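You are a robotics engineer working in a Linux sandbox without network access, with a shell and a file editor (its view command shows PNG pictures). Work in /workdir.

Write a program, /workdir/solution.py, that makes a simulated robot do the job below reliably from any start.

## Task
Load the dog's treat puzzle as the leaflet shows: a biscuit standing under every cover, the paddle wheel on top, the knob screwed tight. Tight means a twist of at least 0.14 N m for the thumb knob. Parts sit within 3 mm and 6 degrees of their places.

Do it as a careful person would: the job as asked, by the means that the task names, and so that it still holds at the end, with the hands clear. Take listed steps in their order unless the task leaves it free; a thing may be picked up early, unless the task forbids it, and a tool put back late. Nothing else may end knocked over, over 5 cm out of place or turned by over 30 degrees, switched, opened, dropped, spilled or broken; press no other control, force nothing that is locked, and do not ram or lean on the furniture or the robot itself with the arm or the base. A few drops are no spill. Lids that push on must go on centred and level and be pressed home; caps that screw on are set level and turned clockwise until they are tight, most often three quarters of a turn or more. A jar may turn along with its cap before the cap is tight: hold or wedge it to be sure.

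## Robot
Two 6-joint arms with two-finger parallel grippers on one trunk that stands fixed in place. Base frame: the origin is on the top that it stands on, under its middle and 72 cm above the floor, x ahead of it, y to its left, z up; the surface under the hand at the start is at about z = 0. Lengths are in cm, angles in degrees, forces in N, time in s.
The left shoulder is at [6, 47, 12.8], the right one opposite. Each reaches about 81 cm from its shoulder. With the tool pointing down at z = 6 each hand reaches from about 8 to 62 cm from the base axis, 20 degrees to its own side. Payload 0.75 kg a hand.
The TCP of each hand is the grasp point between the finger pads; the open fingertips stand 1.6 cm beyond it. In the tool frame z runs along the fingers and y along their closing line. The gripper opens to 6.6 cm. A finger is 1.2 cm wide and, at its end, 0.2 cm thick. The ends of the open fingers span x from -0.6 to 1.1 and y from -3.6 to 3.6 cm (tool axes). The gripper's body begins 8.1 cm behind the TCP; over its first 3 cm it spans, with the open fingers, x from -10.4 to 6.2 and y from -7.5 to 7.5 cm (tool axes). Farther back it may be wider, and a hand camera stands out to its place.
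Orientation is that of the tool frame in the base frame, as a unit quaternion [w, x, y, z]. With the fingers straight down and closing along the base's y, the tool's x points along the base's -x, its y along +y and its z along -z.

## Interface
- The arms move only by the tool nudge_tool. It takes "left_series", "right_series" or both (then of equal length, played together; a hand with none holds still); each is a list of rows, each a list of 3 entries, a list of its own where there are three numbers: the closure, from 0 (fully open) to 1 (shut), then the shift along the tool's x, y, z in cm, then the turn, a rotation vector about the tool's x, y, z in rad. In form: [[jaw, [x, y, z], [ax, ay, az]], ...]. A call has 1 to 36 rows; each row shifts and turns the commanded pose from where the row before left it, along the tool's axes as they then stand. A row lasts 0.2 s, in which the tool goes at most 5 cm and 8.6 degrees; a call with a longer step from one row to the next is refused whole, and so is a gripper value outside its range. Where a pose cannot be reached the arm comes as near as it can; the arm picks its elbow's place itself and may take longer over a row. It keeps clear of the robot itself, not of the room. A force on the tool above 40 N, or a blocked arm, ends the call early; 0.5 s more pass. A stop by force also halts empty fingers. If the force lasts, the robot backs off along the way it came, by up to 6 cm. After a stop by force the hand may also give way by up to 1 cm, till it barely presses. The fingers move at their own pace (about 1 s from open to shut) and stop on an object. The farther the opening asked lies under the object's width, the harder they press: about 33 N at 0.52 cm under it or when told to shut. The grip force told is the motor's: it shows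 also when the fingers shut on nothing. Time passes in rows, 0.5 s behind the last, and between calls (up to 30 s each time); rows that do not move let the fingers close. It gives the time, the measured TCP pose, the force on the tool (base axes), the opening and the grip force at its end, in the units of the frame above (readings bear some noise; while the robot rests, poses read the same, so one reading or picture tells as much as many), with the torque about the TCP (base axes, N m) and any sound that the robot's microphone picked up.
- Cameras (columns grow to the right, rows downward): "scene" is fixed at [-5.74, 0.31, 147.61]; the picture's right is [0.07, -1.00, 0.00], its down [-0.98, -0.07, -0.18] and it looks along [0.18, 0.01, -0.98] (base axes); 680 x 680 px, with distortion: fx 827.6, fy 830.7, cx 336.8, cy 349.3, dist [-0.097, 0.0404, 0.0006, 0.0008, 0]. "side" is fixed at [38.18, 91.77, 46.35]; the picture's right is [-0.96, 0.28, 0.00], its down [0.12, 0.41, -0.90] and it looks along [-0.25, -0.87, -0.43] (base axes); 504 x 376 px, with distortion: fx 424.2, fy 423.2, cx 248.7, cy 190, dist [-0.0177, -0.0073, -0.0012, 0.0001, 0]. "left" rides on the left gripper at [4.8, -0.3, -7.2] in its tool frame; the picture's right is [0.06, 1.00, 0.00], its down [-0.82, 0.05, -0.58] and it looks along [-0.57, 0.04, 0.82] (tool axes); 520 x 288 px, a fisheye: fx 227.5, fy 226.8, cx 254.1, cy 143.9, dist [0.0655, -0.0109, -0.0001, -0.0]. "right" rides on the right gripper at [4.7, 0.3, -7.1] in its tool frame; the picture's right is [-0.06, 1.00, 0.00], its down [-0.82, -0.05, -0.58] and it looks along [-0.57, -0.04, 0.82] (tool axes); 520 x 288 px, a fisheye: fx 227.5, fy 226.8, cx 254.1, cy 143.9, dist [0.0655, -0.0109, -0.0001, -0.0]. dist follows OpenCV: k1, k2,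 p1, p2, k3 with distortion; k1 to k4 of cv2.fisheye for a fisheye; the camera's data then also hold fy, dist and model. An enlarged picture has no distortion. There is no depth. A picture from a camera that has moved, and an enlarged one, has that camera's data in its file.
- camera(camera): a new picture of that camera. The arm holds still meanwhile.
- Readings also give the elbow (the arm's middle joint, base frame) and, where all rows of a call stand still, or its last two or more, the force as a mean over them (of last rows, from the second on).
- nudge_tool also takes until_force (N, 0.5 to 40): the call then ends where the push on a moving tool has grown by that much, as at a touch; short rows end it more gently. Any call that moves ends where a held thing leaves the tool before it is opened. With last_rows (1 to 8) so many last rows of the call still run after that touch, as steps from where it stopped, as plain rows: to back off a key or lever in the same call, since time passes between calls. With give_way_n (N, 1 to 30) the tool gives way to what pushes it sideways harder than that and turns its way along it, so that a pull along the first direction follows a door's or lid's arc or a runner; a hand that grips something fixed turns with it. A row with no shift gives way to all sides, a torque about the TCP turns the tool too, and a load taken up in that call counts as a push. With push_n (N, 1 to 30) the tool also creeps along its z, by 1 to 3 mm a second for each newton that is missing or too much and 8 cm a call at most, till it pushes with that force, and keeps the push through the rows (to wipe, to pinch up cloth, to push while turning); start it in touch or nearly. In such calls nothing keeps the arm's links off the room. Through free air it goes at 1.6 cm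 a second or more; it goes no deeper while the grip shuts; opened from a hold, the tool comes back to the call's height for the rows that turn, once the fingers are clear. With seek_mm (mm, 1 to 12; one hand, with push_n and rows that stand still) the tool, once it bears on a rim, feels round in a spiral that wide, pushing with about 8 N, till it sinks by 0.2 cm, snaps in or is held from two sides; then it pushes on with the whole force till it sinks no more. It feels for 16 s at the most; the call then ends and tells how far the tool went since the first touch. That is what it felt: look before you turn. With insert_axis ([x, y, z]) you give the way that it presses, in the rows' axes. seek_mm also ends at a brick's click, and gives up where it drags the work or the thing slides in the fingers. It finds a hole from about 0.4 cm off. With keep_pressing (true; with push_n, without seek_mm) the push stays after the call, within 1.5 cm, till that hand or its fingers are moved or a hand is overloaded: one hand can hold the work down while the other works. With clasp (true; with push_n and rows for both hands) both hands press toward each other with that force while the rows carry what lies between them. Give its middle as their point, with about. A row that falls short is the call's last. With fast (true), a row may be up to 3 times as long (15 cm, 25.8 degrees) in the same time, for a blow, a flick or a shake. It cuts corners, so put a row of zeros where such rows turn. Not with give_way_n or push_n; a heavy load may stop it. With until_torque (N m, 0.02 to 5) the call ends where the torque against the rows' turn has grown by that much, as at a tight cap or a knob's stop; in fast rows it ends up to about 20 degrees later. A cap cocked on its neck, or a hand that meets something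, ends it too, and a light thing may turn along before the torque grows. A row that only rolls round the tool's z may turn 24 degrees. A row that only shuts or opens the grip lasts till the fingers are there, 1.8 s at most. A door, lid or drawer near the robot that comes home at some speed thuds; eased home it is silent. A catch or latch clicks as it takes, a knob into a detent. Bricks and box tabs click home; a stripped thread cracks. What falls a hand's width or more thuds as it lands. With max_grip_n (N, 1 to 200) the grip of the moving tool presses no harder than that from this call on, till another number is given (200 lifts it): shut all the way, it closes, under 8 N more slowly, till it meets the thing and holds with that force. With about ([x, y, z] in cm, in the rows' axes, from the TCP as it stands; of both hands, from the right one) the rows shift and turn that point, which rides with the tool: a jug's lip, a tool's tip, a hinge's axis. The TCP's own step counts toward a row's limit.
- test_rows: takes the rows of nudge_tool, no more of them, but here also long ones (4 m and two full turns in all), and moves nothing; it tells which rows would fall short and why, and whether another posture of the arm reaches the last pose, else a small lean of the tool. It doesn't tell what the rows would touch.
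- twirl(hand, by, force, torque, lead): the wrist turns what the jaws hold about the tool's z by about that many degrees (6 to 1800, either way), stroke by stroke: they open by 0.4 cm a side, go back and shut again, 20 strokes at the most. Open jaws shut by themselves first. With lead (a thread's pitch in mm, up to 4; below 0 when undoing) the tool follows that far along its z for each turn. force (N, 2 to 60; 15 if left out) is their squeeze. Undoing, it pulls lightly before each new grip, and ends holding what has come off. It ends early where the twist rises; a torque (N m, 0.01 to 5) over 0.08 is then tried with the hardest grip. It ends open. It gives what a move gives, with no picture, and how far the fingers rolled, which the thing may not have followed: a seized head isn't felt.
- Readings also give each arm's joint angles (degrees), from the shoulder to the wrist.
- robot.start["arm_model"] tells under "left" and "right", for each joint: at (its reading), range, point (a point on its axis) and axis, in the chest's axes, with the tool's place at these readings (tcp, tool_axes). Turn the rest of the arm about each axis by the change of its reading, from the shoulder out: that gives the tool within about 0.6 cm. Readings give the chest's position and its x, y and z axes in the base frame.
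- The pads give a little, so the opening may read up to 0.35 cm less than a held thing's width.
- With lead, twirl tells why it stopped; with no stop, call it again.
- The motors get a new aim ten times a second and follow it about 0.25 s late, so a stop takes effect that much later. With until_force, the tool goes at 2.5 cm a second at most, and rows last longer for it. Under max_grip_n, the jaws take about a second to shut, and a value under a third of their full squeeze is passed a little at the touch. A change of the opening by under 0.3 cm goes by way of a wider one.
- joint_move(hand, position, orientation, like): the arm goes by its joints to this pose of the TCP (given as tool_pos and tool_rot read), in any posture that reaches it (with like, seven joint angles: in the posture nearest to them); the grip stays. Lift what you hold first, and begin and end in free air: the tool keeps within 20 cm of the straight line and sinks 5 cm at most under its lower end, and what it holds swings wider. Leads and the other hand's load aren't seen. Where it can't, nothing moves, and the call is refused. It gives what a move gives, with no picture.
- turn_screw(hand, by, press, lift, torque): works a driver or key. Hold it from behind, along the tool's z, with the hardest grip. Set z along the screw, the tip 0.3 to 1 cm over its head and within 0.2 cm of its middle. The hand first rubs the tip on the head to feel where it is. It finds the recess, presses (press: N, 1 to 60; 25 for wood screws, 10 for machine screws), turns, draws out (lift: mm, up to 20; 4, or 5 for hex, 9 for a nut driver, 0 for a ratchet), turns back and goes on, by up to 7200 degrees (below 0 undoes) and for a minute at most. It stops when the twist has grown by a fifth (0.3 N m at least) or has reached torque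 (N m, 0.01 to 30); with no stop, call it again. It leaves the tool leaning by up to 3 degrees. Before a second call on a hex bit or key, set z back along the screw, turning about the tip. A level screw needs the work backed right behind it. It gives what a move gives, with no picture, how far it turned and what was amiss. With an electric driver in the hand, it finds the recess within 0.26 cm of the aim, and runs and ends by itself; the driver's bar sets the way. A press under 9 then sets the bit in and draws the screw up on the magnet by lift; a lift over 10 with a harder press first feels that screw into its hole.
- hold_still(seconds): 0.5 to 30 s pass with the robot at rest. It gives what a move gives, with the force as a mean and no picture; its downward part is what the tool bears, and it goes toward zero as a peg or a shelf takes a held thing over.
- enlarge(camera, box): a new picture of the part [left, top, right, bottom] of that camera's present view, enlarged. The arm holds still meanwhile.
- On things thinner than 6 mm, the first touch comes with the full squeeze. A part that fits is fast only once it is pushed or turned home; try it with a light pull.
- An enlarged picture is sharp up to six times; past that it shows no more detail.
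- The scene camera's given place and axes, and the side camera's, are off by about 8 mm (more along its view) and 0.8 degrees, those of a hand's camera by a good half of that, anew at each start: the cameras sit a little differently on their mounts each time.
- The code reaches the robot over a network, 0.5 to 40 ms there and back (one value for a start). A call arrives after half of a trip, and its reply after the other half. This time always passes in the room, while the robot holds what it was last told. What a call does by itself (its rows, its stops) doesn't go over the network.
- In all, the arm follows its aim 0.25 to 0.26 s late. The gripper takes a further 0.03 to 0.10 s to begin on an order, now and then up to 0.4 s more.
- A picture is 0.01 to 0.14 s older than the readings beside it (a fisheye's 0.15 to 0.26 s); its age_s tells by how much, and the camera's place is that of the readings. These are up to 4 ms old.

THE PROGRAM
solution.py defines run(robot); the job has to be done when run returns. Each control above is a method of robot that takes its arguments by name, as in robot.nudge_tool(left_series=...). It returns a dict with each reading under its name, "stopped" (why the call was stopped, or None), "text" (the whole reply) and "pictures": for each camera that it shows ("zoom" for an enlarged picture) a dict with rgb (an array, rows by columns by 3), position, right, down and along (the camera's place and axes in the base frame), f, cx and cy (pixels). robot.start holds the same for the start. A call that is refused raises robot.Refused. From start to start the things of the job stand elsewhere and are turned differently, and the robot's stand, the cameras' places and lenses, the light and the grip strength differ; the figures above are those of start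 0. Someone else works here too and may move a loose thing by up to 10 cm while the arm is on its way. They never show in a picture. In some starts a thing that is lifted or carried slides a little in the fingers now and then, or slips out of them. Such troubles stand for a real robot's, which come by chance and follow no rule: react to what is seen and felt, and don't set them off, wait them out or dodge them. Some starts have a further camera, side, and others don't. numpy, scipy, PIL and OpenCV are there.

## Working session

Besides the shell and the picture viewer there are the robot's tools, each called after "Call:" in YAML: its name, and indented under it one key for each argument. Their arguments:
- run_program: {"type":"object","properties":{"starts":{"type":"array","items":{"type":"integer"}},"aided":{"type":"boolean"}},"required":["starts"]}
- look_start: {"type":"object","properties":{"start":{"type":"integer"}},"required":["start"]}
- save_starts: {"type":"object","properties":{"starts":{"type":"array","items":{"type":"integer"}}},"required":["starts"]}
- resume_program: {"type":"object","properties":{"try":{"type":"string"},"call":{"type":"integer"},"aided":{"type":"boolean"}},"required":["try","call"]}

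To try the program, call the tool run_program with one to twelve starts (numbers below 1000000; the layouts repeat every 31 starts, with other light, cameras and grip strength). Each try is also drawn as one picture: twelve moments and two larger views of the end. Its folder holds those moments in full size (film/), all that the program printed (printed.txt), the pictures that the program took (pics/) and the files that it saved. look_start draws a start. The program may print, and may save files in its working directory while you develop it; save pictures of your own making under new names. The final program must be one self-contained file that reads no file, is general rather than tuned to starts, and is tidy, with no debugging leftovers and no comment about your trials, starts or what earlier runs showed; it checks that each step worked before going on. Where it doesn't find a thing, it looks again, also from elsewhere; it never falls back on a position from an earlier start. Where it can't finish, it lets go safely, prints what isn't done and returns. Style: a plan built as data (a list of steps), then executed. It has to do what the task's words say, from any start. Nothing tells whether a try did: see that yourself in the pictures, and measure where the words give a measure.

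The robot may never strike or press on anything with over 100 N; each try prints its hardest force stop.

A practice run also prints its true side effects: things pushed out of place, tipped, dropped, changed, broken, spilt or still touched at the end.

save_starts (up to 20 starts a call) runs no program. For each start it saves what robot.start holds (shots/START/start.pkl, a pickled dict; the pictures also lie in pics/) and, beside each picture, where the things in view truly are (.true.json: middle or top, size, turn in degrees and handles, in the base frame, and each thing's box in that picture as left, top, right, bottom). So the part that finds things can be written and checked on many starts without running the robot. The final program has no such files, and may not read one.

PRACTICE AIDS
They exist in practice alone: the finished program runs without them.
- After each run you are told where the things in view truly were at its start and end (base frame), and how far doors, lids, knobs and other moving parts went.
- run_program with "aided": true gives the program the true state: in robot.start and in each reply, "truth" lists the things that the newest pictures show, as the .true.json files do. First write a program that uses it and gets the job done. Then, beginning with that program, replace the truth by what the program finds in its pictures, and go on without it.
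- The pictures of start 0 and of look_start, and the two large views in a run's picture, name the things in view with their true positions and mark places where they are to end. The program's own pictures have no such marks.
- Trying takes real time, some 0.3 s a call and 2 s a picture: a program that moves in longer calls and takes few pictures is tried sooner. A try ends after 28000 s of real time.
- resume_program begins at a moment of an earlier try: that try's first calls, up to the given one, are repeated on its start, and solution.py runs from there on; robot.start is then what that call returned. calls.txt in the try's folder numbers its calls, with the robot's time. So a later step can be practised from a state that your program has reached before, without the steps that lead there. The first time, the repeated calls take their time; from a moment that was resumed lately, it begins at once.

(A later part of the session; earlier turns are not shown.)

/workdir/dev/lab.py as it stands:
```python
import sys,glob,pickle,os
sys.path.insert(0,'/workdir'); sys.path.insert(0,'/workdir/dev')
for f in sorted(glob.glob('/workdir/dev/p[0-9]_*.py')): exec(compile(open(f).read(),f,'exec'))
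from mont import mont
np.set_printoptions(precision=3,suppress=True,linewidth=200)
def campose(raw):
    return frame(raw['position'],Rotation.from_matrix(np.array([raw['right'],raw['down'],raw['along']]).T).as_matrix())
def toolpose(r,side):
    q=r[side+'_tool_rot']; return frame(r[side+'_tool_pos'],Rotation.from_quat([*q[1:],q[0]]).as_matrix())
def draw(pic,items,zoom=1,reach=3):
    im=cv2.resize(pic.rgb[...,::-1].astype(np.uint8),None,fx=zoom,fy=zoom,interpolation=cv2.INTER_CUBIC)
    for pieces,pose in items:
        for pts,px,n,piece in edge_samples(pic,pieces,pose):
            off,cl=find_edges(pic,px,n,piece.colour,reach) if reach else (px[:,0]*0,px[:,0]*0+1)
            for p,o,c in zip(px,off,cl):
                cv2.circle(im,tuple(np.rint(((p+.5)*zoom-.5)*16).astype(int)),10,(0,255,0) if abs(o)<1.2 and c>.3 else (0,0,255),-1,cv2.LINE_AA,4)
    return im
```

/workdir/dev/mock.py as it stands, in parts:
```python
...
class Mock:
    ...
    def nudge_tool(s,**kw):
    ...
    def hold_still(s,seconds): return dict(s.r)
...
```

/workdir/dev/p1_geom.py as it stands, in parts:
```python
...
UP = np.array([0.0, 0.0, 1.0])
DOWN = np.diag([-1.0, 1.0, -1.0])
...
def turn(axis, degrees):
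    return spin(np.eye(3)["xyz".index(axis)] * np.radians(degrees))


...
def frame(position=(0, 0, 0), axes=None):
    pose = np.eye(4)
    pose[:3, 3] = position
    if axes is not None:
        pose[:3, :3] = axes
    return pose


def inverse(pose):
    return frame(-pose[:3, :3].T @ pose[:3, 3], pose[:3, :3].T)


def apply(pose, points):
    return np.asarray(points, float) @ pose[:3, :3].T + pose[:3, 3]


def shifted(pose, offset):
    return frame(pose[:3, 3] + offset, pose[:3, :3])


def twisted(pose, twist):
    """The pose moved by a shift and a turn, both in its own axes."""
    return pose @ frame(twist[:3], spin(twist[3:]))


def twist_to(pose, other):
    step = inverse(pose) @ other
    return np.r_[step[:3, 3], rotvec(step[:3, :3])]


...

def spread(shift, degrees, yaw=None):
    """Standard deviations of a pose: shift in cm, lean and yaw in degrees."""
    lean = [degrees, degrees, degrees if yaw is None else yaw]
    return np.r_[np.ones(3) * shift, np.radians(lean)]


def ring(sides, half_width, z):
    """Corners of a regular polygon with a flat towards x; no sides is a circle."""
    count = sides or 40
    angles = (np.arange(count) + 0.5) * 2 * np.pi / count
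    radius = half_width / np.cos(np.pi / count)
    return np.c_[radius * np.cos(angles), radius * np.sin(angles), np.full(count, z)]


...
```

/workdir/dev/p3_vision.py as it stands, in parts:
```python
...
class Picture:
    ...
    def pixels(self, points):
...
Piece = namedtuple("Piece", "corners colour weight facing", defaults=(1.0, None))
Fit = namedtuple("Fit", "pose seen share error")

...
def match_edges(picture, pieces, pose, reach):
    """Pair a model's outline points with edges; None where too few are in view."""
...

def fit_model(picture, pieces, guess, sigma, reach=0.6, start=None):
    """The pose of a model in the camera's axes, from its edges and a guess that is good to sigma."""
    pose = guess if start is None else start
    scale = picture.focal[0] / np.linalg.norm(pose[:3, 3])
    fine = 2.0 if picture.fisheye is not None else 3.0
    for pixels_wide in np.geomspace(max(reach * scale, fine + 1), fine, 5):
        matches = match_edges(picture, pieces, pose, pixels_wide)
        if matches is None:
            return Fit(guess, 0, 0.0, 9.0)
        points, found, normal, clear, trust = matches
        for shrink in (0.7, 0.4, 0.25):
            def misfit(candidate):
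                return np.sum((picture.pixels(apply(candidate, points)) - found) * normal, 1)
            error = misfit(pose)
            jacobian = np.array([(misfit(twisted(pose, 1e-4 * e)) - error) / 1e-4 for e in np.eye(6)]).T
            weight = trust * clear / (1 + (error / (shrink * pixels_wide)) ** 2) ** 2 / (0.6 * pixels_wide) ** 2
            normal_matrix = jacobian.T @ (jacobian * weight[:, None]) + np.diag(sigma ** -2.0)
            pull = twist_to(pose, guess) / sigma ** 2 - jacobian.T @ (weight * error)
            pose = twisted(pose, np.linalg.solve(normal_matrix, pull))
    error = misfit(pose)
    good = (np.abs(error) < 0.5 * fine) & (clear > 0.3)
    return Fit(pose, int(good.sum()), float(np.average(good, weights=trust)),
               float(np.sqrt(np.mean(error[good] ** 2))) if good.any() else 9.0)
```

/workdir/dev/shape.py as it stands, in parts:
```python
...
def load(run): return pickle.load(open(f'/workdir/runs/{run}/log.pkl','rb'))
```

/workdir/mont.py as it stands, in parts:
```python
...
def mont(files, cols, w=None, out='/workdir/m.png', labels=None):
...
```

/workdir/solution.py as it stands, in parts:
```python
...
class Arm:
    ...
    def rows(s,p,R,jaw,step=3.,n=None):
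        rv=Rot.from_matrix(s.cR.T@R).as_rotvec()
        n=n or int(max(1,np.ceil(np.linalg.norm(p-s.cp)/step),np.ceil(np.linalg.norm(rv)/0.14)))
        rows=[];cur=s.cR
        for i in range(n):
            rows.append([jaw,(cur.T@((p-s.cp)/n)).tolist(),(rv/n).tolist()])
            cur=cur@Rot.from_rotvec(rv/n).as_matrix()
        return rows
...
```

```bash
cd /workdir; cat > dev/p2_kin.py <<'E'

# ---------------------------------------------------------------- kinematics

UPPER_ARM, FOREARM, HAND, CROOK = 30.6, 30.0, 20.0, 11.31
FLANGE = np.array([[0.0, 0, 1], [0, 1, 0], [-1, 0, 0]])
JOINT_RANGE = np.array([[-170, -100, 19, -150, 12, -171], [170, 68, 170, 150, 124, 171]])


def turns(axis, degrees):
    """Rotations about a base axis, for any number of angles."""
    angles = np.radians(degrees)
    i, j = {"x": (1, 2), "y": (2, 0), "z": (0, 1)}[axis]
    result = np.tile(np.eye(3), np.shape(angles) + (1, 1))
    result[..., i, i] = result[..., j, j] = np.cos(angles)
    result[..., j, i] = np.sin(angles)
    result[..., i, j] = -np.sin(angles)
    return result


def frames(positions, axes):
    poses = np.zeros(np.broadcast_shapes(np.shape(positions)[:-1], np.shape(axes)[:-2]) + (4, 4))
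    poses[..., :3, :3], poses[..., :3, 3], poses[..., 3, 3] = axes, positions, 1
    return poses


def chain(joints):
    """The tool's pose, seen from the shoulder, at these joint angles."""
    q = np.moveaxis(np.asarray(joints, float), -1, 0)
    waist = turns("z", q[0])
    upper = waist @ turns("y", q[1] + CROOK - 90)
    fore = waist @ turns("y", q[1] + q[2] - 90)
    axes = fore @ turns("x", q[3]) @ turns("y", q[4]) @ turns("x", q[5]) @ FLANGE
    return frames(UPPER_ARM * upper[..., 0] + FOREARM * fore[..., 0] + HAND * axes[..., 2], axes)


def unchain(poses):
    """The joint angles for tool poses seen from the shoulder; out of reach, the arm is straight."""
    x, y, z = np.moveaxis(poses[..., :3, 3] - HAND * poses[..., :3, 2], -1, 0)
    span = np.clip(np.sqrt(x * x + y * y + z * z), 5, UPPER_ARM + FOREARM - 1e-6)
    rise = np.arccos((UPPER_ARM ** 2 + span ** 2 - FOREARM ** 2) / (2 * UPPER_ARM * span))
    bend = np.arccos((UPPER_ARM ** 2 + FOREARM ** 2 - span ** 2) / (2 * UPPER_ARM * FOREARM))
    waist = np.degrees(np.arctan2(y, x))
    shoulder = 90 - CROOK - np.degrees(np.arctan2(z, np.hypot(x, y)) + rise)
    elbow = 180 + CROOK - np.degrees(bend)
    fore = turns("z", waist) @ turns("y", shoulder + elbow - 90)
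    m = np.swapaxes(fore, -1, -2) @ poses[..., :3, :3] @ FLANGE.T
    wrist = np.degrees([np.arctan2(m[..., 1, 0], -m[..., 2, 0]), np.arccos(np.clip(m[..., 0, 0], -1, 1)),
                        np.arctan2(m[..., 0, 1], m[..., 0, 2])])
    return np.stack([waist, shoulder, elbow, *wrist], -1)
E
cat > /tmp/exp.py <<'E'

import signal,pickle
LOG=[]
class A:
    def __init__(s,robot,side):
        s.robot,s.side=robot,side; s.sh=frame([6,47 if side=='left' else -47,12.8]); s.take(robot.start); s.aim=s.q.copy()
        s.lead=np.zeros((2,6))
    def take(s,r):
        w,x,y,z=r[s.side+'_tool_rot']; s.T=frame(r[s.side+'_tool_pos'],Rotation.from_quat([x,y,z,w]).as_matrix()); s.q=unchain(inverse(s.sh)@s.T); s.r=r
    def ik(s,T): return unchain(inverse(s.sh)@T)
    def play(s,qs,tag='',goal=None):
        P=chain(np.vstack([s.aim,qs])); rows=[]
        for a,b in zip(P,P[1:]):
            t=twist_to(a,b); rows.append([0,t[:3].tolist(),t[3:].tolist()])
        for i in range(0,len(rows),36):
            r=s.robot.nudge_tool(**{s.side+'_series':rows[i:i+36]})
            if r['stopped']: print('STOP',r['text']); raise SystemExit
        s.aim=np.array(qs[-1]); s.take(r)
        LOG.append(dict(side=s.side,tag=tag,aim=s.aim,q=s.q,goal=goal,r={k:v for k,v in r.items() if k!='pictures'}))
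    def move(s,q):
        P=chain(np.linspace(s.aim,q,21)); n=1
        for a,b in zip(P,P[1:]):
            t=twist_to(a,b); n=max(n,20*np.linalg.norm(t[:3])/4.5,20*np.linalg.norm(t[3:])/.14)
        s.play(np.linspace(s.aim,q,int(n)+2)[1:],'move')
BACK=np.array([1.3,3,3,1.5,1.5,1.5])
def run(robot):
    signal.alarm(1200)
    arms=[A(robot,'left'),A(robot,'right')]
    for a,sg in zip(arms,(1,-1)): a.move(a.ik(frame([34,40*sg,26],DOWN)))
    for a,sg in zip(arms,(1,-1)):
        for k,(x,y,yaw,tilt) in enumerate([(34,12,-30,0),(24,2,20,0),(20,25,-60,0),(32,-5,-60,25),(38,8,-100,0),(26,8,-50,-15)]):
            T=frame([x,y*sg,15],turn('z',yaw*sg)@turn('y',-tilt)@DOWN); goal=a.ik(T)
            d=a.ik(shifted(T,-UP))-goal; sense=np.where(d<-.02,-1,1); ix=((sense>0)*1,np.arange(6))
            a.move(goal-sense*BACK)
            for it in range(4):
                end=goal+a.lead[ix]; n=(2,4)[k%2]
                a.play([end-sense*BACK]*2+list(np.linspace(end-sense*BACK,end,n+1)[1:]),f'ilc{it}',goal)
                a.lead[ix]+=goal-a.q
            lead=a.aim-goal
            for j in range(1,5):
                g=a.ik(shifted(T,-UP*.7*j)); a.play(np.linspace(a.aim,g+lead,3)[1:],f'down{j}',g)
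            for j in range(1,5):
                g=g+sense*.12; a.play([g+lead],f'tiny{j}',g)
            r=robot.hold_still(seconds=3); a.take(r); LOG.append(dict(side=a.side,tag='hold',aim=a.aim,q=a.q,goal=g))
        a.move(a.ik(frame([34,40*sg,26],DOWN)))
    pickle.dump(LOG,open('log.pkl','wb'))
E
cat dev/p1_geom.py dev/p2_kin.py /tmp/exp.py > solution.py
export OMP_NUM_THREADS=1 OPENBLAS_NUM_THREADS=1; timeout 60 python3 dev/mock.py 0 3
python3 - <<'E'
import sys; sys.path.insert(0,'/workdir/dev')
from shape import *
L=load('006_start3'); E=[]
for e in L:
    if e['kind']=='go':
        s=e['side']; T=toolpose(e['r'],s); q=unchain(inverse(frame([6,47 if s=='left' else -47,12.8]))@T); E.append(q*[-1,1,1,1,1,1]-np.array(e['r'][s+'_joint angles'])[[0,1,3,4,5,6]])
print(np.mean(E,0),np.std(E,0))
E
```

```text
[-57.393  -0.113   0.107  -1.41   -0.003  -8.179] [62.549  0.07   0.129 14.778  0.088 77.93 ]Traceback (most recent call last):
  File "/workdir/dev/mock.py", line 30, in <module>
    m=Mock(int(n)); solution.run(m); print('MOCK DONE',n,m.n)
                    ~~~~~~~~~~~~^^^
  File "/workdir/solution.py", line 177, in run
    a.play([end-sense*BACK]*2+list(np.linspace(end-sense*BACK,end,n+1)[1:]),f'ilc{it}',goal)
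    ~~~~~~^^^^^^^^^^^^^^^^^^^^^^^^^^^^^^^^^^^^^^^^^^^^^^^^^^^^^^^^^^^^^^^^^^^^^^^^^^^^^^^^^^
  File "/workdir/solution.py", line 156, in play
    r=s.robot.nudge_tool(**{s.side+'_series':rows[i:i+36]})
  File "/workdir/dev/mock.py", line 19, in nudge_tool
    assert np.linalg.norm(d)<=5.0001 and (np.linalg.norm(w)<=0.1501 or abs(w[0])+abs(w[1])+np.linalg.norm(d)<1e-6),(d,w)
           ^^^^^^^^^^^^^^^^^^^^^^^^^^^^^^^^^^^^^^^^^^^^^^^^^^^^^^^^^^^^^^^^^^^^^^^^^^^^^^^^^^^^^^^^^^^^^^^^^^^^^^^
AssertionError: ([-2.1946414988110803, -1.7896673793300732, -4.3296702208997715], [0.03723184173047743, -0.07664992279368474, 0.031397886140794466])
```

```bash
cd /workdir; sed -i 's/BACK=np.array(\[1.3,3,3,1.5,1.5,1.5\])/BACK=np.array([1.1,2.5,2.4,1.3,1.3,1.3])/; s/a.play(\[end-sense\*BACK\]\*2+/a.play([(a.aim+end-sense*BACK)\/2]+[end-sense*BACK]*2+/' /tmp/exp.py; cat dev/p1_geom.py dev/p2_kin.py /tmp/exp.py > solution.py
export OMP_NUM_THREADS=1 OPENBLAS_NUM_THREADS=1; timeout 60 python3 dev/mock.py 0 3 4
```

```text
MOCK DONE 0 160
MOCK DONE 3 160
MOCK DONE 4 160
```

Call:
run_program:
  starts: [0,3,4]
  aided: true

```text
start 0: the program ran to its end; ended at 238 s after 172 calls; force stops 0; side effects: none; picture: runs/007_start0/film.png
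truly, at the start (base frame, cm): treat puzzle board middle [29.5, 2.4, 4.2], turned -176.0 degrees; dog biscuit middle [23.0, 38.6, 0.9], turned -4.0 degrees; round cover middle [43.2, -22.2, 1.8], turned -37.0 degrees; dog biscuit middle [39.9, 39.4, 1.3], turned 117.0 degrees; square cover middle [28.3, -34.9, 1.8], turned -98.0 degrees; dog biscuit middle [10.1, 9.8, 1.3], turned -140.0 degrees; hexagonal cover middle [24.3, -27.6, 1.8], turned 84.0 degrees; dog biscuit middle [8.7, 21.0, 1.3], turned 17.0 degrees; round cover middle [12.1, -22.1, 1.8], turned -132.0 degrees; dog biscuit middle [7.5, 27.9, 1.3], turned 11.0 degrees; square cover middle [10.4, -5.0, 1.8], turned 103.0 degrees; dog biscuit middle [19.8, 22.9, 2.0], turned -90.0 degrees; hexagonal cover middle [28.9, -18.5, 1.8], turned -64.0 degrees; spinner hub middle [46.7, 6.6, 2.0], turned 172.0 degrees; paddle wheel middle [40.3, 26.9, 0.8], turned 87.0 degrees; thumb knob middle [44.4, -32.3, 1.0], turned 104.0 degrees
truly, at the end (base frame, cm): treat puzzle board middle [29.5, 2.4, 4.2], turned -176.0 degrees; dog biscuit middle [23.0, 38.6, 0.9], turned -4.0 degrees; round cover middle [43.2, -22.2, 1.8], turned -37.0 degrees; dog biscuit middle [39.9, 39.4, 1.3], turned 117.0 degrees; square cover middle [28.3, -34.9, 1.8], turned -98.0 degrees; dog biscuit middle [10.1, 9.8, 1.3], turned -140.0 degrees; hexagonal cover middle [24.3, -27.6, 1.8], turned 84.0 degrees; dog biscuit middle [8.7, 21.0, 1.3], turned 17.0 degrees; round cover middle [12.1, -22.1, 1.8], turned -132.0 degrees; dog biscuit middle [7.5, 27.9, 1.3], turned 11.0 degrees; square cover middle [10.4, -5.0, 1.8], turned 103.0 degrees; dog biscuit middle [19.8, 22.9, 2.0], turned -90.0 degrees; hexagonal cover middle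 [28.9, -18.5, 1.8], turned -64.0 degrees; spinner hub middle [46.7, 6.6, 2.0], turned 172.0 degrees; paddle wheel middle [40.3, 26.9, 0.8], turned 87.0 degrees; thumb knob middle [44.4, -32.3, 1.0], turned 104.0 degrees

start 3: the program ran to its end; ended at 238 s after 172 calls; force stops 0; side effects: none; picture: runs/007_start3/film.png
truly, at the start (base frame, cm): treat puzzle board middle [33.2, -4.3, 4.2], turned 88.0 degrees; dog biscuit middle [45.3, 37.1, 1.3], turned -69.0 degrees; round cover middle [45.7, -23.0, 1.8], turned -77.0 degrees; dog biscuit middle [16.9, 36.2, 1.3], turned 114.0 degrees; square cover middle [23.7, -35.6, 1.8], turned 2.0 degrees; dog biscuit middle [25.1, 34.4, 1.3], turned 158.0 degrees; hexagonal cover middle [41.2, -44.8, 1.8], turned -170.0 degrees; dog biscuit middle [11.4, 10.4, 1.3], turned 82.0 degrees; round cover middle [26.1, -26.3, 1.8], turned 92.0 degrees; dog biscuit middle [16.4, 11.4, 1.3], turned 133.0 degrees; square cover middle [24.5, -44.1, 1.8], turned -53.0 degrees; dog biscuit middle [32.6, 35.1, 1.3], turned -139.0 degrees; hexagonal cover middle [17.5, -22.3, 1.8], turned 50.0 degrees; spinner hub middle [39.4, -28.1, 2.0], turned 44.0 degrees; paddle wheel middle [42.5, 22.1, 0.8], turned 87.0 degrees; thumb knob middle [44.5, -34.8, 1.0], turned 148.0 degrees
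truly, at the end (base frame, cm): treat puzzle board middle [33.2, -4.3, 4.2], turned 88.0 degrees; dog biscuit middle [45.3, 37.1, 1.3], turned -69.0 degrees; round cover middle [45.7, -23.0, 1.8], turned -77.0 degrees; dog biscuit middle [16.9, 36.2, 1.3], turned 114.0 degrees; square cover middle [23.7, -35.6, 1.8], turned 2.0 degrees; dog biscuit middle [25.1, 34.4, 1.3], turned 158.0 degrees; hexagonal cover middle [41.2, -44.8, 1.8], turned -170.0 degrees; dog biscuit middle [11.4, 10.4, 1.3], turned 82.0 degrees; round cover middle [26.1, -26.3, 1.8], turned 92.0 degrees; dog biscuit middle [16.4, 11.4, 1.3], turned 133.0 degrees; square cover middle [24.5, -44.1, 1.8], turned -53.0 degrees; dog biscuit middle [32.6, 35.1, 1.3], turned -139.0 degrees; hexagonal cover middle [17.5, -22.3, 1.8], turned 50.0 degrees; spinner hub middle [39.4, -28.1, 2.0], turned 44.0 degrees; paddle wheel middle [42.5, 22.1, 0.8], turned 87.0 degrees; thumb knob middle [44.5, -34.8, 1.0], turned 148.0 degrees

start 4: the program ran to its end; ended at 238 s after 172 calls; force stops 0; side effects: none; picture: runs/007_start4/film.png
truly, at the start (base frame, cm): treat puzzle board middle [35.4, -5.2, 4.2], turned 1.0 degrees; dog biscuit middle [15.9, 35.0, 1.3], turned -123.0 degrees; round cover middle [36.4, -39.3, 1.8], turned 114.0 degrees; dog biscuit middle [9.8, -7.8, 1.3], turned 72.0 degrees; square cover middle [16.1, -24.6, 1.8], turned -141.0 degrees; dog biscuit middle [17.4, 4.8, 1.3], turned 44.0 degrees; hexagonal cover middle [22.0, -49.3, 1.8], turned -123.0 degrees; dog biscuit middle [7.5, 16.0, 1.3], turned -32.0 degrees; round cover middle [24.4, -35.8, 1.8], turned -14.0 degrees; dog biscuit middle [6.2, 9.4, 1.3], turned 6.0 degrees; square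 cover middle [44.3, -33.2, 1.8], turned -11.0 degrees; dog biscuit middle [26.8, 23.9, 2.0], turned 178.0 degrees; hexagonal cover middle [34.8, -47.1, 1.8], turned 171.0 degrees; spinner hub middle [17.8, -14.4, 2.0], turned 115.0 degrees; paddle wheel middle [41.5, 20.3, 0.8], turned -91.0 degrees; thumb knob middle [13.1, -32.8, 1.0], turned 97.0 degrees
truly, at the end (base frame, cm): treat puzzle board middle [35.4, -5.2, 4.2], turned 1.0 degrees; dog biscuit middle [15.9, 35.0, 1.3], turned -123.0 degrees; round cover middle [36.4, -39.3, 1.8], turned 114.0 degrees; dog biscuit middle [9.8, -7.8, 1.3], turned 72.0 degrees; square cover middle [16.1, -24.6, 1.8], turned -141.0 degrees; dog biscuit middle [17.4, 4.8, 1.3], turned 44.0 degrees; hexagonal cover middle [22.0, -49.3, 1.8], turned -123.0 degrees; dog biscuit middle [7.5, 16.0, 1.3], turned -32.0 degrees; round cover middle [24.4, -35.8, 1.8], turned -14.0 degrees; dog biscuit middle [6.2, 9.4, 1.3], turned 6.0 degrees; square cover middle [44.3, -33.2, 1.8], turned -11.0 degrees; dog biscuit middle [26.8, 23.9, 2.0], turned 178.0 degrees; hexagonal cover middle [34.8, -47.1, 1.8], turned 171.0 degrees; spinner hub middle [17.8, -14.4, 2.0], turned 115.0 degrees; paddle wheel middle [41.5, 20.3, 0.8], turned -91.0 degrees; thumb knob middle [13.1, -32.8, 1.0], turned 97.0 degrees
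```

```bash
cd /workdir; cat > /tmp/an.py <<'E'
import sys; sys.path.insert(0,'/workdir/dev')
from shape import *
import collections
S=collections.defaultdict(list)
for n in (0,3,4):
    L=load(f'007_start{n}')
    for i,e in enumerate(L):
        if e['goal'] is None: continue
        d=chain(e['q'])[:3,3]-chain(e['goal'])[:3,3]
        S[e['tag']].append(np.r_[d*10,e['q']-e['goal']])
        if n==3 and (i<45): print(e['side'][0],e['tag'],'mm',(d*10).round(1),'dq',(e['q']-e['goal']).round(2),'lead',(e['aim']-e['q']).round(2))
for k,v in S.items(): print(k,np.sqrt(np.mean(np.square(v),0)).round(2),np.abs(v).max(0)[:3].round(1))
E
python3 /tmp/an.py
```

```text
l ilc0 mm [-2.  -1.9  6.9] dq [-0.25 -0.86 -0.03 -0.24 -0.14 -0.08] lead [0.25 0.86 0.03 0.24 0.14 0.08]
l ilc1 mm [ 0.2 -0.5 -0.4] dq [ 0.05  0.13 -0.12 -0.16  0.01  0.09] lead [ 0.19  0.73  0.16  0.4   0.12 -0.01]
l ilc2 mm [-0.   0.   0.5] dq [-0.12  0.13 -0.29  0.28  0.37 -0.26] lead [ 0.32  0.6   0.44  0.12 -0.24  0.25]
l ilc3 mm [-0.3  0.7 -0.6] dq [ 0.14 -0.16  0.35 -0.26 -0.24  0.08] lead [ 0.18  0.76  0.09  0.38 -0.    0.16]
l down1 mm [-0.1  0.8 -0.3] dq [ 0.11  0.    0.06 -0.14  0.13  0.16] lead [ 0.2   0.6   0.39  0.26 -0.37  0.09]
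l down2 mm [ 0.3  0.4 -0.6] dq [ 0.12  0.12 -0.07 -0.14  0.13  0.17] lead [ 0.2   0.48  0.52  0.26 -0.38  0.08]
l down3 mm [-0.1  0.9 -0.8] dq [ 0.15  0.07  0.05 -0.21  0.16  0.21] lead [ 0.17  0.53  0.4   0.33 -0.4   0.03]
l down4 mm [0.3 0.6 0.5] dq [ 0.14  0.05 -0.17 -0.14  0.31  0.19] lead [ 0.18  0.55  0.61  0.26 -0.55  0.06]
l tiny1 mm [-0.6 -0.2  0.1] dq [ 0.05 -0.12  0.16 -0.28 -0.13  0.1 ] lead [ 0.27  0.72  0.28  0.41 -0.11  0.15]
l tiny2 mm [-0.4 -0.3  0.1] dq [ 0.11 -0.14  0.2  -0.4  -0.27  0.17] lead [0.21 0.74 0.24 0.53 0.03 0.08]
l tiny3 mm [-0.4  0.2 -0.4] dq [ 0.12 -0.19  0.37 -0.33 -0.37  0.13] lead [0.2  0.79 0.08 0.45 0.13 0.12]
l tiny4 mm [-0.2  0.1 -0. ] dq [ 0.14 -0.09  0.15 -0.33 -0.15  0.12] lead [ 0.18  0.69  0.3   0.45 -0.1   0.13]
l hold mm [-0.3  0.8 -0.9] dq [ 0.17 -0.06  0.27 -0.3  -0.14  0.14] lead [ 0.15  0.66  0.17  0.42 -0.1   0.1 ]
l ilc0 mm [ 0.6 -0.2 -1.9] dq [-0.2   0.29 -0.11  0.63  0.04 -0.28] lead [ 0.38  0.46  0.2  -0.26 -0.04  0.45]
l ilc1 mm [-0.  -0.2  2. ] dq [ 0.   -0.08 -0.26 -0.02  0.22 -0.03] lead [ 0.38  0.54  0.46 -0.23 -0.26  0.48]
l ilc2 mm [-0.2 -0.2 -0.7] dq [-0.03  0.04  0.08  0.   -0.11  0.16] lead [ 0.41  0.5   0.38 -0.23 -0.15  0.32]
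l ilc3 mm [-0.2 -0.1 -0.1] dq [ 0.02  0.02 -0.02 -0.11  0.02 -0.25] lead [ 0.39  0.48  0.4  -0.12 -0.17  0.58]
l down1 mm [ 0.2 -0.   0.3] dq [ 0.07  0.03 -0.1  -0.11  0.1  -0.2 ] lead [ 0.34  0.48  0.49 -0.12 -0.25  0.52]
l down2 mm [ 0.7 -0.6  1. ] dq [ 0.1   0.17 -0.47 -0.11  0.32 -0.17] lead [ 0.32  0.33  0.85 -0.12 -0.48  0.49]
l down3 mm [ 0.3 -0.1  0.6] dq [ 0.07  0.04 -0.19 -0.11  0.17 -0.19] lead [ 0.34  0.46  0.57 -0.12 -0.32  0.51]
l down4 mm [0.4 0.3 0.7] dq [ 0.1  -0.03 -0.08 -0.11  0.14 -0.16] lead [ 0.31  0.54  0.46 -0.12 -0.29  0.48]
l tiny1 mm [ 0.1 -0.2  0.9] dq [ 0.1  -0.05 -0.1  -0.23  0.05 -0.17] lead [ 0.31  0.55  0.49  0.   -0.21  0.49]
l tiny2 mm [-0.4  0.1 -0.6] dq [ 0.03  0.04  0.05 -0.17  0.   -0.15] lead [ 0.38  0.46  0.33 -0.06 -0.15  0.47]
l tiny3 mm [-0.3 -0.1  0.7] dq [ 0.07 -0.04 -0.07 -0.29  0.09 -0.11] lead [ 0.34  0.55  0.45  0.05 -0.24  0.43]
l tiny4 mm [-0.4 -0.7  0.3] dq [ 0.09 -0.01 -0.04 -0.41 -0.09 -0.09] lead [ 0.32  0.52  0.43  0.17 -0.07  0.41]
l hold mm [-0.1 -0.1 -0.7] dq [ 0.14  0.01  0.11 -0.38 -0.15 -0.05] lead [ 0.27  0.49  0.28  0.15 -0.    0.37]
l ilc0 mm [-1.1  0.6  0.2] dq [ 0.1  -0.5   0.41 -0.31 -0.33  0.19] lead [ 0.29  0.98 -0.01  0.19  0.15  0.39]
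l ilc1 mm [-0.3 -0.4  0.6] dq [-0.02 -0.03 -0.09 -0.11  0.07  0.01] lead [0.32 1.02 0.08 0.3  0.08 0.38]
l ilc2 mm [ 0.8  0.  -0.9] dq [ 0.03 -0.07  0.24  0.17 -0.48  0.08] lead [ 0.29  1.09 -0.17  0.13  0.56  0.3 ]
l ilc3 mm [-0.4 -0.7  0.1] dq [-0.23  0.1  -0.11  0.11  0.06 -0.26] lead [ 0.53  0.99 -0.06  0.03  0.5   0.56]
l down1 mm [-0.4  0.   0.1] dq [-0.19  0.27 -0.26  0.15  0.46 -0.23] lead [ 0.48  0.82  0.09 -0.02  0.1   0.53]
l down2 mm [-0.1 -0.2  0.3] dq [-0.15  0.31 -0.35  0.15  0.5  -0.2 ] lead [ 0.44  0.77  0.18 -0.02  0.06  0.5 ]
l down3 mm [ 0.4 -0.3  0.7] dq [-0.07  0.35 -0.47  0.15  0.58 -0.12] lead [ 0.36  0.74  0.3  -0.02 -0.02  0.43]
l down4 mm [ 0.1 -0.1  0.8] dq [-0.07  0.17 -0.33  0.1   0.46 -0.1 ] lead [0.36 0.92 0.16 0.03 0.1  0.41]
l tiny1 mm [ 0.  -0.9  0.7] dq [-0.13  0.33 -0.46  0.04  0.47 -0.18] lead [0.42 0.76 0.29 0.1  0.09 0.48]
l tiny2 mm [-0.  -0.7  0.6] dq [-0.03  0.22 -0.32 -0.08  0.32 -0.09] lead [0.32 0.87 0.16 0.22 0.24 0.39]
l tiny3 mm [-0.  -0.2  0.4] dq [ 0.11  0.06 -0.13 -0.2   0.18  0.05] lead [ 0.18  1.03 -0.03  0.33  0.38  0.25]
l tiny4 mm [ 0.1  0.5 -1. ] dq [ 0.08  0.45 -0.21  0.01  0.41  0.14] lead [0.22 0.64 0.04 0.12 0.15 0.16]
l hold mm [ 0.2  0.7 -1.4] dq [ 0.12  0.46 -0.14  0.01  0.33  0.19] lead [ 0.17  0.63 -0.03  0.12  0.23  0.12]
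ilc0 [1.53 1.13 2.9  0.17 0.41 0.45 0.36 0.4  0.25] [3.3 2.8 6.9]
ilc1 [0.89 0.58 0.79 0.13 0.21 0.33 0.16 0.26 0.21] [2.4 1.7 2.5]
ilc2 [0.62 0.74 0.78 0.12 0.18 0.3  0.17 0.29 0.25] [1.4 1.7 2.6]
ilc3 [0.63 0.53 0.89 0.12 0.17 0.28 0.18 0.29 0.26] [2.  1.9 2.1]
down1 [0.74 0.62 0.71 0.12 0.19 0.28 0.17 0.28 0.24] [2.4 1.6 2.1]
down2 [0.69 0.71 0.57 0.13 0.19 0.3  0.18 0.28 0.24] [1.9 1.8 1.4]
down3 [0.72 0.66 0.63 0.12 0.18 0.27 0.18 0.25 0.23] [1.9 2.1 1.4]
down4 [0.83 0.71 0.65 0.12 0.17 0.3  0.18 0.29 0.24] [2.6 1.9 1.2]
tiny1 [0.74 0.65 0.76 0.11 0.2  0.29 0.17 0.3  0.21] [2.  2.1 2.2]
tiny2 [0.63 0.72 0.83 0.11 0.18 0.28 0.19 0.29 0.22] [1.5 1.5 1.5]
tiny3 [0.65 0.81 1.12 0.1  0.18 0.29 0.17 0.25 0.2 ] [1.2 2.5 2.8]
tiny4 [0.68 0.84 1.36 0.11 0.22 0.3  0.17 0.27 0.24] [1.5 1.9 3.1]
hold [0.74 0.9  2.05 0.11 0.23 0.31 0.16 0.25 0.24] [1.9 2.1 4.8]
```

```bash
cd /workdir; cat > /tmp/an.py <<'E'
import sys; sys.path.insert(0,'/workdir/dev')
from shape import *
import collections
S=collections.defaultdict(list)
for n in (0,3,4):
    L=load(f'007_start{n}')
    for i,e in enumerate(L):
        if e['goal'] is None or 'r' not in e: continue
        s=e['side']; j=np.array(e['r'][s+'_joint angles'])[[0,1,3,4,5,6]]*([-1,1,1,1,1,1] if s=='left' else [1,1,1,-1,1,-1])
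        S['diff'+s].append(j-e['q'])
        o='right' if s=='left' else 'left'
        if n==3 and (i<31): print(e['side'][0],e['tag'],j,'j-goal',(j-e['goal']).round(2),'aim-j',(e['aim']-j).round(2),e['r'][o+'_tool_pos'],e['r'][s+'_elbow'])
for k,v in S.items(): print(k,np.mean(v,0).round(2),np.std(v,0).round(2))
print(L[20]['r']['text'])
E
python3 /tmp/an.py
```

```text
l ilc0 [-51.6  17.6  79.9   0.2  81.5  21.4] j-goal [-0.26 -0.75 -0.16  0.2  -0.09 42.74] aim-j [  0.26   0.75   0.16  -0.2    0.09 -42.74] [34.01, -39.87, 25.96] [15.19, 35.41, 39.61]
l ilc1 [-51.3  18.6  79.8   0.2  81.7  21.2] j-goal [ 0.04  0.25 -0.26  0.2   0.11 42.54] aim-j [  0.21   0.61   0.29   0.04   0.02 -42.46] [34.0, -39.88, 25.96] [15.5, 35.1, 39.29]
l ilc2 [-51.5  18.6  79.6  -0.3  82.   21.6] j-goal [-0.16  0.25 -0.46 -0.3   0.41 42.94] aim-j [  0.35   0.48   0.61   0.7   -0.29 -42.95] [33.99, -39.89, 25.95] [15.5, 35.1, 39.29]
l ilc3 [-51.2  18.3  80.3   0.2  81.4  21.2] j-goal [ 0.14 -0.05  0.24  0.2  -0.19 42.54] aim-j [  0.18   0.65   0.2   -0.08  -0.06 -42.29] [33.98, -39.89, 25.95] [15.39, 35.19, 39.39]
l down1 [-51.2  18.7  81.1   0.2  80.5  21.1] j-goal [ 0.14  0.13  0.02  0.2   0.15 42.44] aim-j [  0.18   0.47   0.42  -0.08  -0.4  -42.19] [33.98, -39.9, 25.95] [15.59, 35.1, 39.32]
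l down2 [-51.2  19.1  81.9   0.2  79.3  21.1] j-goal [ 0.14  0.28 -0.16  0.2   0.18 42.44] aim-j [  0.18   0.32   0.6   -0.08  -0.43 -42.19] [33.97, -39.9, 25.95] [15.71, 34.99, 39.19]
l down3 [-51.2  19.3  83.    0.2  78.   21.1] j-goal [ 0.14  0.2  -0.    0.2   0.1  42.44] aim-j [  0.18   0.4    0.45  -0.08  -0.35 -42.19] [33.97, -39.9, 25.95] [15.72, 34.89, 39.2]
l down4 [-51.2  19.5  83.7   0.2  76.9  21.1] j-goal [ 0.14  0.1  -0.21  0.2   0.21 42.44] aim-j [  0.18   0.5    0.65  -0.08  -0.46 -42.19] [33.97, -39.91, 25.95] [15.8, 34.8, 39.1]
l tiny1 [-51.2  19.6  84.1   0.2  76.5  21.1] j-goal [ 0.02  0.08  0.07  0.08 -0.07 42.32] aim-j [  0.3    0.52   0.37   0.04  -0.18 -42.07] [33.95, -39.91, 25.93] [15.8, 34.8, 39.1]
l tiny2 [-51.   19.7  84.2   0.1  76.3  20.9] j-goal [ 0.1   0.06  0.05 -0.14 -0.15 42.  ] aim-j [  0.22   0.54   0.39   0.26  -0.1  -41.75] [33.95, -39.91, 25.93] [15.9, 34.8, 39.01]
l tiny3 [-50.9  19.7  84.5   0.   76.1  20.8] j-goal [ 0.08 -0.06  0.23 -0.36 -0.23 41.78] aim-j [  0.24   0.66   0.21   0.48  -0.02 -41.53] [33.95, -39.91, 25.93] [15.9, 34.8, 39.01]
l tiny4 [-50.8  19.9  84.5  -0.2  76.   20.8] j-goal [ 0.06  0.02  0.11 -0.68 -0.21 41.66] aim-j [  0.26   0.58   0.33   0.8   -0.04 -41.41] [33.94, -39.91, 25.93] [16.01, 34.82, 39.0]
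l ilc0 [-68.4  26.4  67.9  -0.5  86.   88.4] j-goal [ -0.2    0.41  -0.2   -0.5    0.09 176.6 ] aim-j [   0.38    0.35    0.29    0.88   -0.1  -176.44] [33.92, -39.93, 25.93] [12.91, 29.62, 36.99]
l ilc1 [-68.2  26.   67.8   0.1  86.1  88.1] j-goal [ -0.     0.01  -0.3    0.1    0.19 176.3 ] aim-j [   0.38    0.45    0.5    -0.36   -0.24 -175.85] [33.92, -39.94, 25.94] [12.9, 29.79, 37.21]
l ilc2 [-68.2  26.1  68.1   0.   85.8  88. ] j-goal [ -0.     0.11  -0.     0.    -0.11 176.2 ] aim-j [   0.38    0.43    0.46   -0.23   -0.16 -175.72] [33.91, -39.94, 25.94] [12.9, 29.8, 37.1]
l ilc3 [-68.1  26.1  68.1   0.2  85.8  88.4] j-goal [  0.1    0.11  -0.     0.2   -0.11 176.6 ] aim-j [   0.31    0.39    0.39   -0.43   -0.05 -176.28] [33.91, -39.94, 25.94] [12.9, 29.8, 37.1]
l down1 [-68.1  26.3  69.    0.2  84.8  88.3] j-goal [  0.1    0.18  -0.24   0.2    0.16 176.5 ] aim-j [   0.31    0.32    0.62   -0.43   -0.31 -176.18] [33.91, -39.94, 25.94] [12.88, 29.71, 37.11]
l down2 [-68.1  26.5  69.9   0.2  83.6  88.3] j-goal [  0.1    0.22  -0.42   0.2    0.2  176.5 ] aim-j [   0.31    0.28    0.81   -0.43   -0.35 -176.18] [33.9, -39.95, 25.95] [12.98, 29.6, 37.0]
l down3 [-68.1  26.6  71.1   0.2  82.3  88.3] j-goal [  0.1    0.13  -0.26   0.2    0.13 176.5 ] aim-j [   0.31    0.37    0.64   -0.43   -0.28 -176.18] [33.9, -39.95, 25.95] [12.98, 29.6, 37.0]
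l down4 [-68.1  26.8  72.2   0.2  81.1  88.3] j-goal [  0.1    0.11  -0.15   0.2    0.14 176.5 ] aim-j [   0.31    0.39    0.53   -0.43   -0.29 -176.18] [33.9, -39.95, 25.95] [13.01, 29.52, 36.89]
l tiny1 [-67.9  26.8  72.3   0.2  80.9  88.1] j-goal [  0.18  -0.01  -0.17   0.08   0.06 176.18] aim-j [   0.23    0.51    0.55   -0.31   -0.21 -175.86] [33.9, -39.95, 25.95] [13.1, 29.48, 36.91]
l tiny2 [-67.9  27.1  72.5  -0.1  80.7  88.1] j-goal [  0.06   0.17  -0.09  -0.34  -0.02 176.06] aim-j [   0.35    0.33    0.47    0.11   -0.13 -175.74] [33.9, -39.95, 25.95] [13.1, 29.4, 36.81]
l tiny3 [-67.8  27.1  72.5  -0.1  80.7  87.9] j-goal [  0.04   0.05  -0.21  -0.46   0.1  175.74] aim-j [   0.37    0.45    0.59    0.23   -0.25 -175.42] [33.9, -39.95, 25.95] [13.21, 29.41, 36.8]
l tiny4 [-67.6  27.2  72.8  -0.1  80.3  87.8] j-goal [  0.12   0.03  -0.03  -0.58  -0.18 175.52] aim-j [   0.29    0.47    0.41    0.35    0.03 -175.2 ] [33.9, -39.95, 25.95] [13.21, 29.41, 36.8]
diffleft [ 0.    0.12 -0.1   0.13  0.02 24.48] [ 0.04  0.05  0.08  2.97  0.08 81.26]
diffright [ -0.01   0.12  -0.1   -0.39   0.02 -24.85] [ 0.04  0.05  0.08  3.15  0.08 81.28]
t: 30.2
left_tool_pos: [24.0, 2.02, 15.16]
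left_tool_rot: [0.0, -0.173, 0.985, -0.004]
left_contact_force: [0.5, -2.2, 3.9]
left_moment: [0.01, 0.06, 0.09]
left_finger_gap: 6.6
left_grip_force: 0.1
left_joint angles: [68.2, 25.7, 0.0, 68.3, 0.1, 85.6, 88.0]
left_elbow: [12.81, 29.89, 37.29]
right_tool_pos: [33.94, -40.15, 25.97]
right_tool_rot: [0.001, -0.002, 1.0, -0.002]
right_contact_force: [-1.4, -1.3, -0.3]
right_moment: [0.04, 0.0, 0.08]
right_finger_gap: 6.6
right_grip_force: 0.1
right_joint angles: [13.9, -13.3, 0.0, 98.4, -0.2, 94.9, 13.7]
right_elbow: [4.88, -47.3, 43.4]
left joints allow a turn about the tool's z of: [260.0, -80.0]
chest position: [0.02, 0.01, 12.81]
chest axes: [[1.0, 0.0, 0.0], [0.0, 1.0, 0.0], [0.0, 0.0, 1.0]]
```

```bash
cd /workdir; python3 - <<'E'
import re
s=open('dev/p3_vision.py').read()
s=s.replace('''Fit = namedtuple("Fit", "pose seen share error")''','''Fit = namedtuple("Fit", "pose seen share information")''')
old=s[s.index('def fit_model'):]
new='''def fit_model(picture, pieces, guess, belief, reach=0.6, start=None):
    """The pose of a model in the camera's axes, from its edges, a guess and the guess's information matrix."""
    pose = guess if start is None else start
    scale = picture.focal[0] / np.linalg.norm(pose[:3, 3])
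    fine = 2.0 if picture.fisheye is not None else 3.0
    for pixels_wide in np.geomspace(max(reach * scale, fine + 1), fine, 5):
        matches = match_edges(picture, pieces, pose, pixels_wide)
        if matches is None:
            return Fit(guess, 0, 0.0, belief)
        points, found, normal, clear, trust = matches

        def misfit(candidate):
            return np.sum((picture.pixels(apply(candidate, points)) - found) * normal, 1)

        error = misfit(pose)
        jacobian = np.array([(misfit(pose @ nudge) - error) / 1e-4 for nudge in NUDGES]).T
        for shrink in (0.7, 0.4, 0.25):
            weight = trust * clear / (1 + (error / (shrink * pixels_wide)) ** 2) ** 2 / (0.6 * pixels_wide) ** 2
            information = jacobian.T @ (jacobian * weight[:, None]) + belief
            pull = belief @ twist_to(pose, guess) - jacobian.T @ (weight * error)
            pose = twisted(pose, np.linalg.solve(information, pull))
            error = misfit(pose)
    good = (np.abs(error) < 0.5 * fine) & (clear > 0.3)
    return Fit(pose, int(good.sum()), float(np.average(good, weights=trust)), information)
'''
s=s.replace(old,new)
s=s.replace('''Fit = namedtuple("Fit", "pose seen share information")
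''','''Fit = namedtuple("Fit", "pose seen share information")
NUDGES = [twisted(np.eye(4), 1e-4 * axis) for axis in np.eye(6)]
''')
open('dev/p3_vision.py','w').write(s)
s=open('dev/p1_geom.py').read()
old=s[s.index('def spread'):s.index('def ring')]
new='''def belief(shift, degrees, axes=np.eye(3)):
    """The information matrix of a pose that is known to so many cm and degrees.

    These count along outer axes, in which the pose's own are given."""
    sigma = np.r_[np.ones(3) * shift, np.radians(np.ones(3) * degrees)]
    root = np.kron(np.eye(2), axes) / sigma[:, None]
    return root.T @ root


'''
s=s.replace(old,new)
open('dev/p1_geom.py','w').write(s)
E
python3 - <<'E'
import sys; sys.path.insert(0,'/workdir/dev')
from shape import *
P=[e for e in load('004_start0') if e['kind']=='pic']
ims=[]
for i,e in enumerate(P): print(i,e['tag'],e['pic']['rgb'].shape,end='; ')
print(P[0]['pic']['right'],P[0]['pic']['position'],P[0]['pic'].keys())
def crop(f,x0,y0,x1,y1): return cv2.resize(cv2.imread(f)[y0:y1,x0:x1],(500,500),interpolation=cv2.INTER_CUBIC)
d='/workdir/runs/004_start0/pics/'
mont([crop(d+'072_zoom.png',210,260,350,400),crop(d+'039_zoom.png',210,300,330,420),crop(d+'061_zoom.png',220,270,390,440),crop(d+'004_zoom.png',260,440,340,520),crop(d+'048_zoom.png',180,270,400,490),crop(d+'053_zoom.png',200,320,400,520)],3)
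E
```

```text
0 board (288, 520, 3); 1 boardz (520, 520, 3); 2 board (288, 520, 3); 3 boardz (520, 520, 3); 4 board (288, 520, 3); 5 boardz (520, 520, 3); 6 board (288, 520, 3); 7 boardz (520, 520, 3); 8 board (288, 520, 3); 9 boardz (520, 520, 3); 10 board (288, 520, 3); 11 boardz (520, 520, 3); 12 well (288, 520, 3); 13 wellz (520, 520, 3); 14 finger (520, 520, 3); 15 finger (520, 520, 3); 16 shut (288, 520, 3); 17 shutz (520, 520, 3); 18 postz (520, 520, 3); 19 wheel (288, 520, 3); 20 wheelz (520, 520, 3); 21 wheel (288, 520, 3); 22 wheelz (520, 520, 3); 23 bisc (288, 520, 3); 24 biscz (520, 520, 3); 25 bisc (288, 520, 3); 26 biscz (520, 520, 3); 27 round cover (288, 520, 3); 28 round coverz (520, 520, 3); 29 square cover (288, 520, 3); 30 square coverz (520, 520, 3); 31 hexagonal cover (288, 520, 3); 32 hexagonal coverz (520, 520, 3); 33 thumb knob (288, 520, 3); 34 thumb knobz (520, 520, 3); 35 hub (288, 520, 3); 36 hubz (520, 520, 3); [-0.057  0.998  0.002] [21.69  2.27 27.19] dict_keys(['position', 'right', 'down', 'along', 'f', 'cx', 'cy', 'fy', 'dist', 'model', 'age_s', 'rgb'])
```

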